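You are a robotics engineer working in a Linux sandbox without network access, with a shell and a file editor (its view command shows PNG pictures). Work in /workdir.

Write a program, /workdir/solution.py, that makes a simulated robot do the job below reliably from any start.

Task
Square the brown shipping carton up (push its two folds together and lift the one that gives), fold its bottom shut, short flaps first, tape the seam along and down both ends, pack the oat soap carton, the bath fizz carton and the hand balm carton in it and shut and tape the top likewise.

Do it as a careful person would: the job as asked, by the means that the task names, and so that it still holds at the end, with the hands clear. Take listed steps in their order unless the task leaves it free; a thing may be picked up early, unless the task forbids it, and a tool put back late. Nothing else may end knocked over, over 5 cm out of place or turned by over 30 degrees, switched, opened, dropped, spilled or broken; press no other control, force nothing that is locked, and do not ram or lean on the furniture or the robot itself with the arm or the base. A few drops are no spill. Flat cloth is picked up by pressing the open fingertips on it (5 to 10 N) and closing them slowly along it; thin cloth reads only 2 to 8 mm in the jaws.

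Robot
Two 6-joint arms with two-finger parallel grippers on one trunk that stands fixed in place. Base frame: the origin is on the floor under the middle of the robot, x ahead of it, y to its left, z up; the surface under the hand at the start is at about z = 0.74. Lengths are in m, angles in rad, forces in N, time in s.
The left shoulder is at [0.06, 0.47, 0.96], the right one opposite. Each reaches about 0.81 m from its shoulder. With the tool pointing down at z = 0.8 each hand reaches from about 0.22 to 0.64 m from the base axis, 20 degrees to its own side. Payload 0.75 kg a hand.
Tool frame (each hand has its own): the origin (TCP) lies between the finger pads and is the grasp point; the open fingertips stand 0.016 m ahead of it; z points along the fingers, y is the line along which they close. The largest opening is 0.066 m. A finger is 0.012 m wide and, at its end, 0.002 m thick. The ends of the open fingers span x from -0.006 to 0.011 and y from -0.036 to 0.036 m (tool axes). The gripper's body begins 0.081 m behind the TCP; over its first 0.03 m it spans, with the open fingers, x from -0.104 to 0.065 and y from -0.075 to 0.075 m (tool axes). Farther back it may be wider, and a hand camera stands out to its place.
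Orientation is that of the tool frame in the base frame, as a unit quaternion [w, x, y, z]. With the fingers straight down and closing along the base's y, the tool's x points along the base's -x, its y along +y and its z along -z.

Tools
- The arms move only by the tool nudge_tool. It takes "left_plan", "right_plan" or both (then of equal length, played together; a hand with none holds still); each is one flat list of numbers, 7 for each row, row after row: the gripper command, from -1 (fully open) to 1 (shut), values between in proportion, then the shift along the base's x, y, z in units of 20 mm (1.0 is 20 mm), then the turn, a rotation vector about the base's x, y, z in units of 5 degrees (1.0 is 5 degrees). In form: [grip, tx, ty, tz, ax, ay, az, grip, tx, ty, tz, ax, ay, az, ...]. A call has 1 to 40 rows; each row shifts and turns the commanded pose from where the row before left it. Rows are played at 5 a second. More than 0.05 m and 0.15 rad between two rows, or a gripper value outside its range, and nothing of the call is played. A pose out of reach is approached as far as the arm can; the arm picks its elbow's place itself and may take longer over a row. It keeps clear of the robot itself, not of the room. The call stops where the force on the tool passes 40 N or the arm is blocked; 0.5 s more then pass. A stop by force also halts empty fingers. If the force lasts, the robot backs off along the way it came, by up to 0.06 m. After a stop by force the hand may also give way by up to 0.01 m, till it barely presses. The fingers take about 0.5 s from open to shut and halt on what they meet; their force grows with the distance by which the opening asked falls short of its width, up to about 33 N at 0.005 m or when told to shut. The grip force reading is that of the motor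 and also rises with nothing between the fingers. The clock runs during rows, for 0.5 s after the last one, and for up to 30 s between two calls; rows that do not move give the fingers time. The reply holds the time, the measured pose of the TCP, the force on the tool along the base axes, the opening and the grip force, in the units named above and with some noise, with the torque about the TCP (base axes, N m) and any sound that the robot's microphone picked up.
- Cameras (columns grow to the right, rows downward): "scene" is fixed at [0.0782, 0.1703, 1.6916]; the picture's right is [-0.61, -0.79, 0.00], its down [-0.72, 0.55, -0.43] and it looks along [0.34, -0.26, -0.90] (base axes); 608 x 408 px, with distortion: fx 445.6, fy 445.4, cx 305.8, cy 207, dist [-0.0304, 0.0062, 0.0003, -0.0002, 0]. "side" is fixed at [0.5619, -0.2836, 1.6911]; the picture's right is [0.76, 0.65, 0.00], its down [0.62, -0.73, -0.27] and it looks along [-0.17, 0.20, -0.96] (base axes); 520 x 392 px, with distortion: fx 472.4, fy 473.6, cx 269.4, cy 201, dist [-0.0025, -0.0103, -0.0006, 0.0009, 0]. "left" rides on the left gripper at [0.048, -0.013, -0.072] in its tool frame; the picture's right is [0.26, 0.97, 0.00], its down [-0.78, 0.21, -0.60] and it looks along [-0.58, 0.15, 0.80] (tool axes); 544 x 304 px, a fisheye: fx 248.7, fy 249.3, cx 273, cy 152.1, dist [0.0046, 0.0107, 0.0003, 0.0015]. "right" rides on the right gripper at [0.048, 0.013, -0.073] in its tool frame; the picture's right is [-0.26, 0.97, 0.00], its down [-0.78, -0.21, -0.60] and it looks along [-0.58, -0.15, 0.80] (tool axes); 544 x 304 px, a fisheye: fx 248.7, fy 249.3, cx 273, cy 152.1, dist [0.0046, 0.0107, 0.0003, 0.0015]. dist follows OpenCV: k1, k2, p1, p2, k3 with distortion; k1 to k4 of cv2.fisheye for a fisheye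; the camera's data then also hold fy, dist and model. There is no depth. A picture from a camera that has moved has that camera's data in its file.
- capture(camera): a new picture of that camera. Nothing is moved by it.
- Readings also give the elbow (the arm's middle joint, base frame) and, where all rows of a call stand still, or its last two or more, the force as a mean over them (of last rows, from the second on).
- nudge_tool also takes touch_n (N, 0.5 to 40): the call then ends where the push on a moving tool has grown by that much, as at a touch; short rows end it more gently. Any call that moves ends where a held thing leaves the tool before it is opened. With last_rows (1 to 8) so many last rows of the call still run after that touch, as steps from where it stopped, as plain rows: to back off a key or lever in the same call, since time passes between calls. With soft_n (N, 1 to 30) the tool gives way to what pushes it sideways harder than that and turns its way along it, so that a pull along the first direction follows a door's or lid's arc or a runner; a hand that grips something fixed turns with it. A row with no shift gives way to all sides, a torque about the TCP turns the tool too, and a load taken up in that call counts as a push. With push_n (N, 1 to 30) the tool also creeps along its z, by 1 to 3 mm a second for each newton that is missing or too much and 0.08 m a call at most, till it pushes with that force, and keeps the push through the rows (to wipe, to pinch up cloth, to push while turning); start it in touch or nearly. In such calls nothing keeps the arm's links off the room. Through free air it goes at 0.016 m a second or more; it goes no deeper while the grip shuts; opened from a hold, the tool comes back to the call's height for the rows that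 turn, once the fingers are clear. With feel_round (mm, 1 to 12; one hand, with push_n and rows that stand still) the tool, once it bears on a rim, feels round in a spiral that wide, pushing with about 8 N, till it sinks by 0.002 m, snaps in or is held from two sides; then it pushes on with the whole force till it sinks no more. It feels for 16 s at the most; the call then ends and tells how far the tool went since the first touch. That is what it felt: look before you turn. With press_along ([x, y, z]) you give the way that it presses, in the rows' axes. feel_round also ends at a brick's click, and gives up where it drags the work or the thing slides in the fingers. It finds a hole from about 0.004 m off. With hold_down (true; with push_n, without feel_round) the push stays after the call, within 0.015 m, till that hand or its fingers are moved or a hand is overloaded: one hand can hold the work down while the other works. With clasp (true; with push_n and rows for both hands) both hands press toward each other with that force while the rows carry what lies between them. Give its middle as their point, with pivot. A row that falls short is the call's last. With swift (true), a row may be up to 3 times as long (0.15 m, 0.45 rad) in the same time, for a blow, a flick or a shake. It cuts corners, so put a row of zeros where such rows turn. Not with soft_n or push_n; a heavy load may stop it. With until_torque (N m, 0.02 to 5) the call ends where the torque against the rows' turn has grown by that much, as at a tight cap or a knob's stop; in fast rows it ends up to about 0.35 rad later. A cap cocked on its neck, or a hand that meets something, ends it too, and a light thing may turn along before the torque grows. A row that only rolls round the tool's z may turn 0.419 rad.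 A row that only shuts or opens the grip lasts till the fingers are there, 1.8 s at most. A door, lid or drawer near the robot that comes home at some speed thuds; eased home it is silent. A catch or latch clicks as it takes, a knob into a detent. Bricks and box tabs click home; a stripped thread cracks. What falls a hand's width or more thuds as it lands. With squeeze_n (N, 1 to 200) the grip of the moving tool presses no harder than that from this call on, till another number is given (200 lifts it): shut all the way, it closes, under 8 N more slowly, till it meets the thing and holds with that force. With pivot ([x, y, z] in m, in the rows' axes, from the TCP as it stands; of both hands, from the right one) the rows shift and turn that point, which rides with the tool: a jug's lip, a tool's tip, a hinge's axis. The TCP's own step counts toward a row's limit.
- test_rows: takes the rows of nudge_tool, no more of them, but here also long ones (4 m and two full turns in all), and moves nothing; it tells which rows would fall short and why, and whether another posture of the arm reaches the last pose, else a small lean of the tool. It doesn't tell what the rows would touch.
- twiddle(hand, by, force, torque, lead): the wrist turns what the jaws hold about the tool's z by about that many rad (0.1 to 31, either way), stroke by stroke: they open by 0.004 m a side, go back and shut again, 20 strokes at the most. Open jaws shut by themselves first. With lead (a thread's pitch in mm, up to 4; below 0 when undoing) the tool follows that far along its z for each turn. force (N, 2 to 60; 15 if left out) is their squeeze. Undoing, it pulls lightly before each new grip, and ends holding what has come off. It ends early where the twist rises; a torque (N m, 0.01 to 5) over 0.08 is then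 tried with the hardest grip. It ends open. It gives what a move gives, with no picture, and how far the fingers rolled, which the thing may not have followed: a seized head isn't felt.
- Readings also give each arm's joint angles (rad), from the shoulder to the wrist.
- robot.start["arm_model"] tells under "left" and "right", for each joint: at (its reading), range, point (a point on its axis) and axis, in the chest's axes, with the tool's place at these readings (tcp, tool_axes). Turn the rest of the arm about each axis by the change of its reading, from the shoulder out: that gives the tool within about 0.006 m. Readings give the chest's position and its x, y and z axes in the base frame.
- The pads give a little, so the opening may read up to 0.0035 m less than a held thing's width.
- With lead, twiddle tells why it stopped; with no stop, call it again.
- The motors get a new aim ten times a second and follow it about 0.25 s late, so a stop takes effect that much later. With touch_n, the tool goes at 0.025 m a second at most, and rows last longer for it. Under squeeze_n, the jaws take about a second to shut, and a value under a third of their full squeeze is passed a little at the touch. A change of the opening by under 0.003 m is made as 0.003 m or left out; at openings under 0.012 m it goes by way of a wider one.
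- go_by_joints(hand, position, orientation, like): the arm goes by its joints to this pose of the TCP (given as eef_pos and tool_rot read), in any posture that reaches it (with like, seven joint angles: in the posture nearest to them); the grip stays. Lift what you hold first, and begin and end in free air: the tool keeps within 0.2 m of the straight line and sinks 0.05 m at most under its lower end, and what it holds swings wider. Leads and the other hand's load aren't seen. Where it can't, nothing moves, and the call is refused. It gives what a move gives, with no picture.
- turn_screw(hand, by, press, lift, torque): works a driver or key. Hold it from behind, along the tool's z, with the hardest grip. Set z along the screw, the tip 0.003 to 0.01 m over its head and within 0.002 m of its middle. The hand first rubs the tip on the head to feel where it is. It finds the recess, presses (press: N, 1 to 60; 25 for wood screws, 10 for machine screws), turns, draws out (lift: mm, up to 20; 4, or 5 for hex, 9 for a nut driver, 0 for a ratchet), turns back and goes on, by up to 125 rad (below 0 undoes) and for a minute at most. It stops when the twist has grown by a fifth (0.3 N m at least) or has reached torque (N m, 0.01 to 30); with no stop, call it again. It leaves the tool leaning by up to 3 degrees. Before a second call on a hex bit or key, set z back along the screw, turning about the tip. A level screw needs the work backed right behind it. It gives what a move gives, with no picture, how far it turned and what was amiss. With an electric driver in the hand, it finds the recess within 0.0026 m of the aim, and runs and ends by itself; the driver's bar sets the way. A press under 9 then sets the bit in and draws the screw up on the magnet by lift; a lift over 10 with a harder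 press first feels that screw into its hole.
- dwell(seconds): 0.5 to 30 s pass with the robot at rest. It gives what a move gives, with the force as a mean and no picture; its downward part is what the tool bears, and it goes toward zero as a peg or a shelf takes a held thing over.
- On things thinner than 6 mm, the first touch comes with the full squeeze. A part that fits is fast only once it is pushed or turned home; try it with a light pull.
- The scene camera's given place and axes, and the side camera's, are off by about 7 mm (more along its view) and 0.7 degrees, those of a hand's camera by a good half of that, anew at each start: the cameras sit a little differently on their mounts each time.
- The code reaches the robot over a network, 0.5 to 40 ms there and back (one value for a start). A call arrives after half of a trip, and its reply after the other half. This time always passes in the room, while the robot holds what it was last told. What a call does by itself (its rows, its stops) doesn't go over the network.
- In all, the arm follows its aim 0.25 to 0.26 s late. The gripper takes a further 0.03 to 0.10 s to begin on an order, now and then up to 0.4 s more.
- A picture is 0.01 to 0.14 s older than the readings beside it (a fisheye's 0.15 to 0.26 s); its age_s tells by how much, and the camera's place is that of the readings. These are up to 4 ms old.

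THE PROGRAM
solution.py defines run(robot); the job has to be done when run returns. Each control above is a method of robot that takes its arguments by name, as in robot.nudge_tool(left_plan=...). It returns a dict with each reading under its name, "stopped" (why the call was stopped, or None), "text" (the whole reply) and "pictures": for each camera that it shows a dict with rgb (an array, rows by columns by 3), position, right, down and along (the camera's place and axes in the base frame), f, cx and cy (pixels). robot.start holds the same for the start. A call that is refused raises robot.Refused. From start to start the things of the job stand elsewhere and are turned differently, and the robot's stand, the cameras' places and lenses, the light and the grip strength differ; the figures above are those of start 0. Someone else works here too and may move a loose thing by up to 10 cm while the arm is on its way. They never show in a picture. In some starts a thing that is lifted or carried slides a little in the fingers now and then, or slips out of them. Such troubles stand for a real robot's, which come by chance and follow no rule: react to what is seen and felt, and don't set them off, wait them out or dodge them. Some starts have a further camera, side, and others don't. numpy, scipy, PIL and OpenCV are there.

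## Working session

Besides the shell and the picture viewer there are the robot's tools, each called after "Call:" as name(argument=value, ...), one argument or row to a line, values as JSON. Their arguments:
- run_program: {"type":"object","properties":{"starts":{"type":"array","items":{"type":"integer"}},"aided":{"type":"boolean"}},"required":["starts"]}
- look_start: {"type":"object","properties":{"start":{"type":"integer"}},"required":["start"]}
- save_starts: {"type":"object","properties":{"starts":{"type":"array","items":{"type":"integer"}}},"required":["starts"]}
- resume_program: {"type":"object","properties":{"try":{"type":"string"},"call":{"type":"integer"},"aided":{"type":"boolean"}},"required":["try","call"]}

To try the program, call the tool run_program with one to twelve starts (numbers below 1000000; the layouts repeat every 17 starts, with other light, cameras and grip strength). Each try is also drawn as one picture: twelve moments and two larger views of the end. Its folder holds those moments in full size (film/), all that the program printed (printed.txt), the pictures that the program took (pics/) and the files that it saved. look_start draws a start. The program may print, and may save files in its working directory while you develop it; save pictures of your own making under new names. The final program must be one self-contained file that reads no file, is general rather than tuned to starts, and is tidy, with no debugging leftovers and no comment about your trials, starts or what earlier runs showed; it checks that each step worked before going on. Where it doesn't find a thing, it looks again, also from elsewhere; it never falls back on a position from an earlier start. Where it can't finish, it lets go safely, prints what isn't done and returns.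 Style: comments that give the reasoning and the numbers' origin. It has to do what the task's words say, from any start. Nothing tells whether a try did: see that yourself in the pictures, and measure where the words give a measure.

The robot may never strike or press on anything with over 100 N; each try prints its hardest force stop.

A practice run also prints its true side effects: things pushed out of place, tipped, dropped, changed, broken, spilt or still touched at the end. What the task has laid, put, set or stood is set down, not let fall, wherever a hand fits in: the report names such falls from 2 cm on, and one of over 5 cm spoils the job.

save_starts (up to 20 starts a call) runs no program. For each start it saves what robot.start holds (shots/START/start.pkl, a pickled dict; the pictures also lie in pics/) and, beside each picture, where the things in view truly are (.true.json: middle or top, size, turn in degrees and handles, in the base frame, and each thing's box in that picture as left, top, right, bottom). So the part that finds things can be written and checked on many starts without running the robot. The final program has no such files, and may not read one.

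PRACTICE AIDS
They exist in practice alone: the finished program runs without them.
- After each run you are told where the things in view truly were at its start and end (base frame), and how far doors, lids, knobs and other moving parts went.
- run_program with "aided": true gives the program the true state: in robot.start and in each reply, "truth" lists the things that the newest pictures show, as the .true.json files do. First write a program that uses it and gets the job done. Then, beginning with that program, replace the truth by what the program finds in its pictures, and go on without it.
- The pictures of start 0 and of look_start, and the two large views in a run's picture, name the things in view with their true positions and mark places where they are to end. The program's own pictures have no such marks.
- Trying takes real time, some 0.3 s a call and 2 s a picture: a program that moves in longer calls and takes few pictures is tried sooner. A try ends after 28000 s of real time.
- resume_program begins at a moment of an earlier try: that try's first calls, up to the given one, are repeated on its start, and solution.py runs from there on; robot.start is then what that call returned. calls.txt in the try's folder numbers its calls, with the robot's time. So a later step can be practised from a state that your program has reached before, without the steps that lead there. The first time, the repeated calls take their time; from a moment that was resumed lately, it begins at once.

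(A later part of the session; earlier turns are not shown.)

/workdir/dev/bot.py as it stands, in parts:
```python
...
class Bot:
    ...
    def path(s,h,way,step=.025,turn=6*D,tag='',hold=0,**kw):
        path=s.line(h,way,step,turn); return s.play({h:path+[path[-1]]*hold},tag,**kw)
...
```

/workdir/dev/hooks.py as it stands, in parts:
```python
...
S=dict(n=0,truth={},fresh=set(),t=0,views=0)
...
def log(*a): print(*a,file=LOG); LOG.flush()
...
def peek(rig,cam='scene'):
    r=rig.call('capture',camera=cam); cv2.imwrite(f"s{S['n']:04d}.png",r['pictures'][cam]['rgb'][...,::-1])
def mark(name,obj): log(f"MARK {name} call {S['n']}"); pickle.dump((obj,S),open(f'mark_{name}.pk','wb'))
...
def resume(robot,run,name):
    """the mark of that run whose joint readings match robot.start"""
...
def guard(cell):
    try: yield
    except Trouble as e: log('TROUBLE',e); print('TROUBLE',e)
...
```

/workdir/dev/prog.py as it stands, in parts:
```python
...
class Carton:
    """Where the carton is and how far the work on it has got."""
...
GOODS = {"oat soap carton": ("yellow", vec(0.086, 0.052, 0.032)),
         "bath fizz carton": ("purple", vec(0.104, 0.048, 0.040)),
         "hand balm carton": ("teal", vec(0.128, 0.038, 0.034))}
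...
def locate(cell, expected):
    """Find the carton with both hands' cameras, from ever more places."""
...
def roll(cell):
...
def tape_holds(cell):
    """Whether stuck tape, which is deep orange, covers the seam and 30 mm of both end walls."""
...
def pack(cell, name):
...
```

```bash
cd /workdir && cat > solution.py <<'E'
import sys; sys.path.insert(0,'/workdir/dev')
from hooks import *
def run(robot):
    cell=resume(robot,'061','returned')
    c=cell.carton
    with guard(cell):
        locate(cell,Carton(c.frame,c.posture,c.flaps,c.skew,True)); log('holds',tape_holds(cell)); mark('checked',cell)
        roll(cell); peek(cell); mark('turned',cell)
        S['goods']=1
        for name in GOODS:
            pack(cell,name); peek(cell); mark(name.split()[0],cell)
E
```

```text
(no output)
```

Call:
resume_program(
  try="061_start8",
  call=306,
  aided=true,
)

```text
start 8: the program ran to its end; ended at 721 s after 203 calls; force stops 0; side effects: none; picture: runs/062_start8/film.png
truly, at the start (base frame, m): brown shipping carton middle [0.401, -0.083, 0.742], turned -76.0 degrees; oat soap carton middle [0.41, 0.243, 0.764], turned -52.0 degrees; brown shipping carton inside top [0.358, -0.094, 0.818], turned -76.0 degrees; bath fizz carton middle [0.484, 0.281, 0.768], turned -52.0 degrees; hand balm carton middle [0.545, 0.334, 0.765], turned -52.0 degrees; green work board middle [0.48, 0.284, 0.744], turned -52.0 degrees; brown shipping carton left bottom flap middle [0.31, -0.069, 0.748], turned to 0.0 degrees (shut 90.0, open 0.0); brown shipping carton front bottom flap middle [0.315, -0.104, 0.742], turned to 0.0 degrees (shut 90.0, open 0.0); brown shipping carton left wall middle [0.392, -0.049, 0.748], turned to 2.0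 degrees (shut 90.0, open 0.0); brown shipping carton left top flap middle [0.475, -0.028, 0.748], turned to 0.0 degrees (shut 90.0, open 0.0); brown shipping carton back bottom flap middle [0.351, -0.25, 0.751], turned to 0.0 degrees (shut 90.0, open 0.0); brown shipping carton front top flap middle [0.487, -0.062, 0.742], turned to 0.0 degrees (shut 90.0, open 0.0); brown shipping carton back wall middle [0.437, -0.228, 0.751], turned to 178.0 degrees (shut 90.0, open 0.0); brown shipping carton right bottom flap middle [0.363, -0.283, 0.744], turned to -0.0 degrees (shut 90.0, open 0.0); brown shipping carton right wall middle [0.446, -0.263, 0.744], turned to 2.0 degrees (shut 90.0, open 0.0); brown shipping carton back top flap middle [0.523, -0.207, 0.751], turned to 0.0 degrees (shut 90.0, open 0.0)
truly, at the end (base frame, m): brown shipping carton middle [0.425, -0.128, 0.792], turned -84.0 degrees; oat soap carton middle [0.373, -0.111, 0.762], turned -175.0 degrees; brown shipping carton inside top [0.349, -0.135, 0.748], turned -84.0 degrees; bath fizz carton middle [0.365, -0.18, 0.771], turned 8.0 degrees; hand balm carton middle [0.545, 0.334, 0.765], turned -52.0 degrees; brown shipping carton front top flap middle [0.425, -0.128, 0.881], turned to 0.4 degrees (shut 90.0, open 0.0); brown shipping carton front bottom flap middle [0.387, -0.132, 0.742], turned to 90.3 degrees (shut 90.0, open 0.0); brown shipping carton right wall middle [0.36, -0.249, 0.792], turned to 87.8 degrees (shut 90.0, open 0.0); brown shipping carton right bottom flap middle [0.355, -0.211, 0.746], turned to 90.0 degrees (shut 90.0, open 0.0); brown shipping carton right top flap middle [0.36, -0.249, 0.877], turned to 0.0 degrees (shut 90.0, open 0.0); brown shipping carton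 back wall middle [0.273, -0.148, 0.792], turned to 92.2 degrees (shut 90.0, open 0.0); brown shipping carton back bottom flap middle [0.311, -0.144, 0.742], turned to 90.3 degrees (shut 90.0, open 0.0); brown shipping carton back top flap middle [0.273, -0.148, 0.881], turned to 0.8 degrees (shut 90.0, open 0.0); brown shipping carton left bottom flap middle [0.343, -0.065, 0.746], turned to 90.0 degrees (shut 90.0, open 0.0); brown shipping carton left wall middle [0.338, -0.027, 0.792], turned to 87.8 degrees (shut 90.0, open 0.0); brown shipping carton left top flap middle [0.338, -0.027, 0.877], turned to -0.0 degrees (shut 90.0, open 0.0)
truly, parts that move: brown shipping carton left bottom flap turns from 90 (shut) to 0 (open) degrees: 0 at the start, 0 to 97.6 on the way, 90 at the end; brown shipping carton front bottom flap turns from 90 (shut) to 0 (open) degrees: 0 at the start, 0 to 90.6 on the way, 90.3 at the end; brown shipping carton left wall turns from 90 (shut) to 0 (open) degrees: 2 at the start, 2 to 87.8 on the way, 87.8 at the end; brown shipping carton left top flap turns from 90 (shut) to 0 (open) degrees: 0 at the start, 0 to 0 on the way, -0 at the end; brown shipping carton back bottom flap turns from 90 (shut) to 0 (open) degrees: 0 at the start, 0 to 90.4 on the way, 90.3 at the end; brown shipping carton front top flap turns from 90 (shut) to 0 (open) degrees: 0 at the start, 0 to 3.2 on the way, 0.4 at the end; brown shipping carton back wall turns from 90 (shut) to 0 (open) degrees: 178 at the start, 92.2 to 178 on the way, 92.2 at the end; brown shipping carton right bottom flap turns from 90 (shut) to 0 (open) degrees: -0 at the start, -0 to 92.9 on the way, 90 at the end
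TROUBLE stopped in row 5 (right hand): the held thing left the tool; the commanded pose is now the measured one
```

```bash
cd /workdir && cat st; grep -v " go \| ca init" runs/062*/log.txt | grep -v "nu init\|nu look\|nu __init" | cut -c1-200 | head -130
```

```text
#!/bin/bash
# compact log: drop the gun state
W=${W:-170} /workdir/lg | grep -v 'nu init'
resume /workdir/runs/061_start8/mark_returned.pk 0.0
   find bottom up n2 (0.06,) found 0.64 at [345 -136] -33.5 off [-2 2] -0.4 truth [3 4] 0.5 h-1.7 skew 1.4 flaps [92 93 91 91] 0.1s
holds True
MARK checked call 319
#320 nu stand_by:1270 t460 r[0.450 -0.263 1.028] e[-0 -0 0][-0 -1 0] F[-2 -0 -1] w0 
#322 nu stand_by:1270 t467 l[0.237 -0.031 1.043] e[-1 -1 2][-0 -0 -0] F[1 -3 0] w0 
   confirm bottom up found 0.68 off [0.3 1.4] 0.4 truth [3 5] 0.9
#329 nu shift:1337 t474 l[0.238 -0.065 0.827] e[-0 -1 2][-0 0 -0] F[-1 2 0] w0 | r[0.455 -0.205 0.827] e[0 -0 2][-0 -0 0] F[0 -0 0] w0 
#330 nu shift:1338 t475 l[0.240 -0.066 0.828] e[2 -2 3][-1 -0 0] F[0 -0 0] w0 | r[0.453 -0.205 0.823] e[-1 0 -2][0 0 0] F[-3 -2 2] w0 
#331 nu shift:1339 t482 l[0.335 -0.020 0.822] e[-1 3 -3][0 -0 -0] F[-1 2 1] w0 | r[0.354 -0.250 0.820] e[-0 -1 -5][-0 1 -0] F[2 0 -2] w0 
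#332 nu shift:1340 t484 l[0.332 0.019 0.899] e[-0 2 -6][1 0 -0] F[3 -2 -1] w0 | r[0.356 -0.290 0.901] e[-1 -1 -4][0 1 -0] F[-1 1 -2] w0 
   find bottom up n2 (0.06,) found 0.59 at [342 -137] -84.0 off [1 -3] 1.3 truth [1 3] 1.0 h1.8 skew -0.5 flaps [92 93 91 91] 0.1s
#341 nu stand_by:1270 t496 l[0.313 0.013 1.010] e[-1 1 -4][0 0 -0] F[2 -2 -0] w0 
#343 nu stand_by:1270 t498 r[0.312 -0.292 1.011] e[0 -1 2][-0 -0 0] F[0 -0 -1] w0 
   confirm bottom up found 0.63 off [-1.7 0.7] -0.3 truth [-0 4] 0.7
#349 nu shift:1337 t503 l[0.330 -0.007 0.825] e[0 1 0][0 0 -0] F[-2 2 1] w0 | r[0.355 -0.264 0.825] e[0 -1 -0][-0 0 1] F[1 0 1] w0 
#350 nu shift:1339 t506 l[0.332 -0.023 0.825] e[-1 1 -0][0 0 -0] F[-1 -0 1] w0 | r[0.350 -0.253 0.823] e[1 -2 -2][-0 0 -0] F[2 0 -2] w0 
#351 nu shift:1340 t508 l[0.329 0.017 0.899] e[-1 1 -6][1 0 -0] F[2 -2 -1] w0 | r[0.351 -0.292 0.903] e[-1 -1 -2][-0 0 -0] F[0 -0 -2] w0 
   find bottom up n2 (0.06,) found 0.71 at [342 -138] -84.9 off [0 1] 1.0 truth [-1 3] 1.1 h0.1 skew -0.2 flaps [92 93 91 91] 0.1s
#360 nu stand_by:1270 t519 l[0.307 -0.001 1.021] e[-1 1 -2][0 0 -0] F[2 -2 -1] w0 
#363 nu stand_by:1270 t524 r[0.296 -0.303 0.998] e[2 -1 2][-0 -0 0] F[1 -0 -1] w0 
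   confirm bottom up found 0.57 off [0.0 4.1] 0.4 truth [-1 7] 1.5
#371 nu roll:1499 t534 l[0.332 -0.009 0.830] e[-1 0 -1][0 0 -0] F[-1 2 1] w0 | r[0.357 -0.266 0.831] e[-1 0 -1][-0 0 0] F[-2 -0 1] w0 
#372 nu roll:1500 t535 l[0.333 -0.010 0.831] e[-0 -0 -0][0 -0 -0] F[-2 2 2] w0 
#373 nu roll:1501 t537 l[0.337 -0.024 0.830] e[2 0 1][-0 -0 0] F[-2 12 1] w0 | r[0.359 -0.252 0.828] e[2 -1 -0][-0 -0 -0] F[0 -10 3] w0 
#374 nu roll:1502 t544 l[0.337 -0.023 0.856] e[2 2 -7][1 0 0] F[1 5 -4] w0 | r[0.355 -0.252 0.862] e[-2 -1 -1][-0 0 0] F[2 -8 -3] w0 
#375 nu roll:1502 t549 l[0.336 -0.024 0.830] e[1 1 -1][0 -0 0] F[-2 10 1] w0 | r[0.355 -0.252 0.831] e[-1 -1 1][0 -0 0] F[-1 -9 2] w0 
#376 nu roll:1503 t553 l[0.332 0.025 0.927] e[2 0 -4][0 0 0] F[1 -1 -1] w0 | r[0.361 -0.302 0.928] e[-1 -1 -2][-0 0 -0] F[0 0 -1] w0 
   find upright n2 (0.06,) found 0.68 at [352 -138] -83.8 off [0 6] 0.7 truth [0 -149] 1.2 h-0.2 skew -2.9 flaps [0 0 0 0] 0.2s
#389 ca peek:47 t567   C[0.424, -0.131, 0.792] y-85 t90 bB90 bT1 bW92 fB90 fT0 lB91 lT-0 lW88 rB91 rT0 rW88 red [0.469, -0.498, 0.769] y24 t0
MARK turned call 389
   there oat  [-0.2 -1.7 0.2] -0.9 truth [-1 4 2] -0.1
#399 nu pick_up:1875 t578 l[0.410 0.247 0.801] e[0 -0 1][-0 -0 -0] F[1 0 1] w66 
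#400 nu pick_up:1875 t580 l[0.409 0.247 0.771] e[-0 -0 1][-1 -0 -0] F[0 -0 1] w66 
#401 nu pick_up:1877 t582 l[0.408 0.248 0.770] e[-1 0 0][-0 -0 0] F[0 -0 4] w51 
#402 nu pick_up:1883 t584 l[0.408 0.250 0.836] e[-1 2 -4][0 0 0] F[1 -1 -3] w51 
#404 nu stage:1911 t588 l[0.298 0.066 0.791] e[-2 -2 1][-0 0 -0] F[0 1 0] w51 
#405 nu stage:1912 t589 l[0.299 0.068 0.790] e[-0 -0 0][0 -0 -0] F[1 -0 -0] w51 
#406 nu stage:1911 t591 l[0.299 0.069 0.763] e[-0 1 2][0 -0 -0] F[-0 0 8] w51 
#407 nu stage:1912 t592 l[0.300 0.069 0.763] e[-0 1 2][0 -0 -0] F[-3 3 10] w51 
#408 nu stage:1912 t594 l[0.300 0.068 0.761] e[0 -0 -0][0 0 0] F[-3 6 7] w51 
#409 nu put_down:1891 t595 l[0.302 0.066 0.758] e[2 -2 -3][-1 -0 0] F[-0 1 1] w64 
#410 nu stage:1914 t596 l[0.300 0.069 0.833] e[1 1 -8][1 1 0] F[0 -0 -3] w64 
   there oat  [-0.4 -0.1 -0.4] 0.9 truth [1 2 1] 0.4
#424 nu pick_up:1875 t610 r[0.314 0.070 0.793] e[2 2 2][1 0 -0] F[-0 -0 -0] w66 
#425 nu pick_up:1876 t612 r[0.311 0.069 0.790] e[-1 1 -0][0 0 0] F[0 1 1] w66 
#426 nu pick_up:1875 t613 r[0.310 0.066 0.760] e[-1 -3 -0][-1 -0 -0] F[0 0 0] w66 
#427 nu pick_up:1876 t614 r[0.311 0.071 0.762] e[-1 2 1][0 0 0] F[-2 -4 1] w66 
#428 nu pick_up:1876 t616 r[0.312 0.071 0.762] e[1 2 1][1 0 0] F[1 1 0] w66 
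#429 nu pick_up:1877 t618 r[0.313 0.069 0.759] e[1 0 -2][0 -0 -0] F[-1 -0 3] w51 
#430 nu pick_up:1883 t620 r[0.311 0.064 0.818] e[-1 -4 -13][-1 0 -1] F[0 0 -3] w51 
   confirm upright found 0.74 off [-0.6 0.0] -0.7 truth [-0 -149] 0.5
#441 nu stow:1925 t630 r[0.387 -0.106 0.955] e[-0 -1 0][0 0 -0] F[-0 0 0] w51 
#442 nu stow:1925 t635 r[0.388 -0.106 0.783] e[0 -1 1][-0 0 -0] F[-0 -0 0] w51 
#443 nu put_down:1891 t636 r[0.388 -0.106 0.782] e[0 -1 0][-0 0 -0] F[-1 0 1] w64 
#444 nu stow:1928 t640 r[0.386 -0.105 0.987] e[-1 -1 -3][0 0 -0] F[0 -0 -1] w64 
#449 ca peek:47 t644   C[0.424, -0.131, 0.792] y-85 t90 bB90 bT1 bW92 fB90 fT0 lB90 lT-0 lW88 rB91 rT0 rW88 bath[0.484, 0.281, 0.768] y-52 t0 hand[0.545, 0.334, 0.765] y-52 t0 oat [0.373, -0.114, 0.76
MARK oat call 449
#456 nu pick_up:1872 t651 l[0.470 0.349 0.881] e[0 1 -2][0 0 0] F[4 -1 -0] w64 
   there bath [-0.2 -0.2 -0.1] 0.1 truth [-1 5 0] 0.4
#460 nu pick_up:1875 t655 l[0.483 0.286 0.808] e[0 -1 2][0 -0 -0] F[-2 1 1] w64 
#461 nu pick_up:1876 t656 l[0.483 0.286 0.806] e[0 -1 -1][0 -0 -0] F[-3 2 0] w64 
#462 nu pick_up:1875 t658 l[0.483 0.285 0.777] e[0 -1 0][0 -0 -0] F[-0 0 1] w64 
#463 nu pick_up:1877 t660 l[0.482 0.286 0.775] e[-1 -0 -2][0 0 -0] F[-2 -1 3] w48 
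#464 nu pick_up:1883 t662 l[0.480 0.287 0.839] e[-3 0 -7][0 1 0] F[1 1 -3] w48 
#466 nu stage:1911 t666 l[0.301 0.068 0.798] e[-1 -1 0][0 -0 -0] F[-0 -0 -0] w48 
#467 nu stage:1911 t668 l[0.301 0.068 0.770] e[-2 -1 1][-0 0 -0] F[1 -1 0] w48 
#468 nu stage:1912 t669 l[0.301 0.069 0.768] e[-1 0 -1][0 0 -0] F[-2 0 0] w48 
#469 nu put_down:1891 t670 l[0.302 0.070 0.768] e[0 1 -1][0 0 0] F[1 0 0] w60 
#470 nu stage:1914 t672 l[0.303 0.071 0.844] e[1 2 -5][1 0 0] F[-0 -0 -2] w60 
#480 nu pick_up:1872 t682 r[0.335 -0.128 0.993] e[2 0 5][1 -1 -0] F[1 1 -1] w64 
   there bath [-0.9 -0.1 -0.5] 0.0 truth [-0 3 2] 0.6
#486 nu pick_up:1875 t689 r[0.324 0.071 0.802] e[2 -0 2][0 0 -0] F[-1 -5 0] w64 
#487 nu pick_up:1876 t690 r[0.323 0.074 0.802] e[0 2 2][1 -0 -0] F[0 1 1] w64 
#488 nu pick_up:1876 t691 r[0.322 0.071 0.799] e[-0 -0 -0][-0 0 0] F[0 -1 0] w64 
#489 nu pick_up:1875 t693 r[0.322 0.069 0.769] e[-1 -2 -1][-1 0 0] F[1 1 1] w64 
#490 nu pick_up:1876 t694 r[0.321 0.070 0.768] e[-1 -1 -2][-0 0 -0] F[-1 -3 1] w64 
#491 nu pick_up:1876 t695 r[0.322 0.073 0.769] e[-0 1 -1][0 -0 0] F[-1 -4 1] w64 
#492 nu pick_up:1877 t697 r[0.323 0.074 0.771] e[1 3 2][1 -0 0] F[-1 -3 2] w48 
#493 nu pick_up:1883 t699 r[0.322 0.068 0.828] e[-0 -3 -12][-1 0 -0] F[0 -0 -2] w48 
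   confirm upright found 0.73 off [-1.8 0.1] 0.6 truth [-2 -149] 1.1
#504 nu stow:1925 t710 r[0.392 -0.159 0.955] e[-0 -1 -0][0 0 -0] F[0 1 -1] w48 
#505 nu stow:1925 t716 r[0.399 -0.158 0.791] e[6 0 8][1 -1 -1] F[1 -2 12] w51 
#506 nu stow:1926 t717 r[0.397 -0.159 0.785] e[4 -0 2][0 -0 -0] F[1 -3 14] w55 
#507 nu stow:1926 t718 r[0.397 -0.160 0.784] e[4 -1 1][0 -0 -0] F[3 -2 13] w56 
#508 nu put_down:1891 t720 r[0.392 -0.160 0.780] e[-1 -1 -3][0 0 -0] F[4 -1 9] w62 
#509 nu stow:1928 t721 r[0.382 -0.158 0.815] e[-11 1 -175][-2 1 1] F[-0 0 -2] w59 stopped in row 5 (right hand): the held thing left the tool; the commanded pose is now the measured one
TROUBLE stopped in row 5 (right hand): the held thing left the tool; the commanded pose is now the measured one
```

View /workdir/runs/062_start8/film.png

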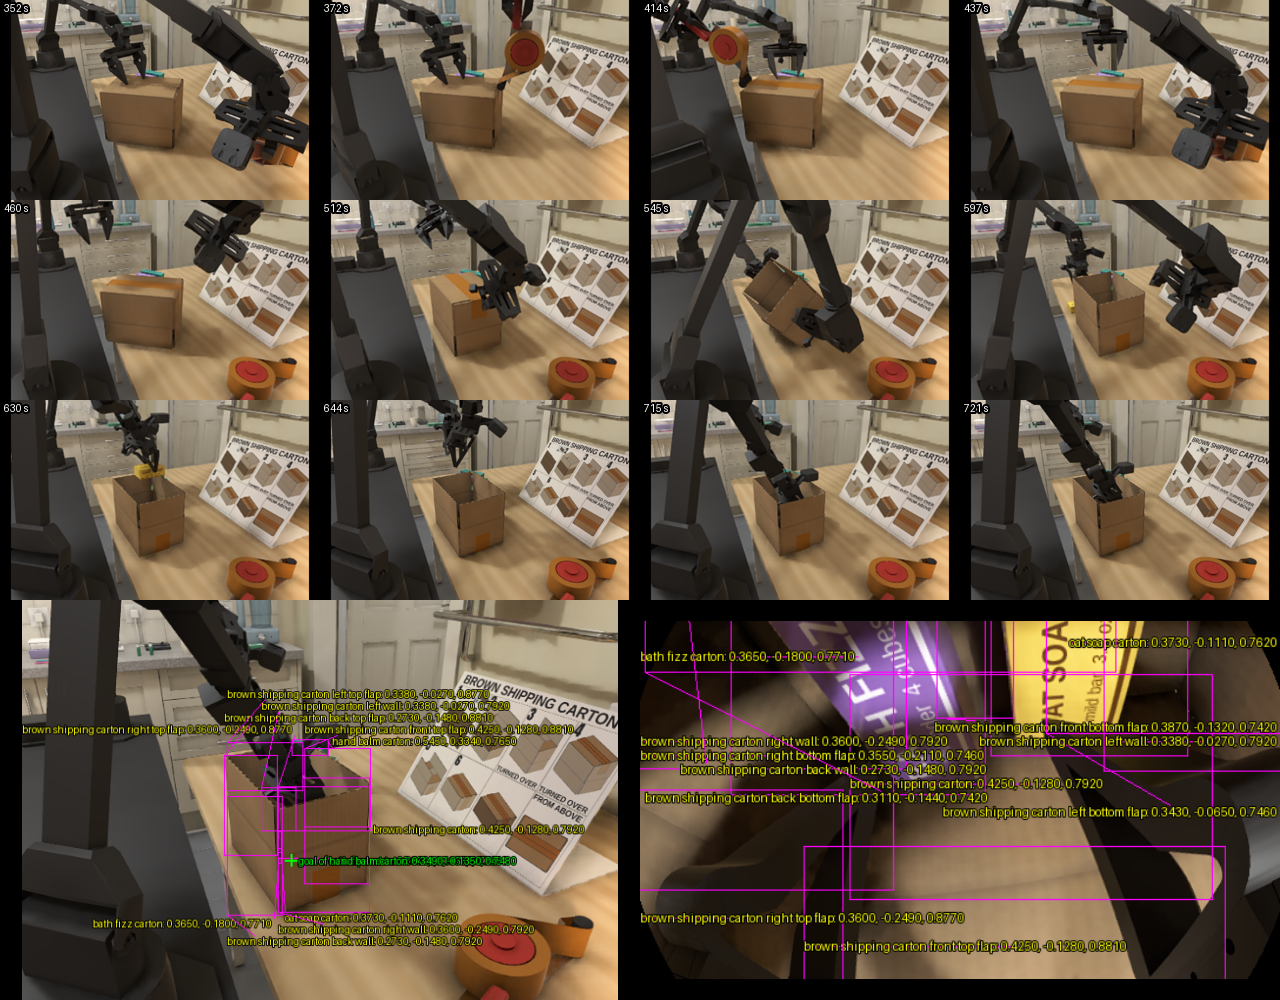

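```bash
cd /workdir; grep "^#44[7-9]" runs/062*/log.txt | sed 's/.*oat/oat/'; ./vv 392 503 4 .75
```

```text
#447 nu init:43 t644 r[0.334 -0.129 0.987] e[1 -1 -1][-0 0 -0] F[0 1 -1] w64 
oat [0.373, -0.114, 0.762] y-175 t6
oat [0.373, -0.114, 0.762] y-175 t6
```

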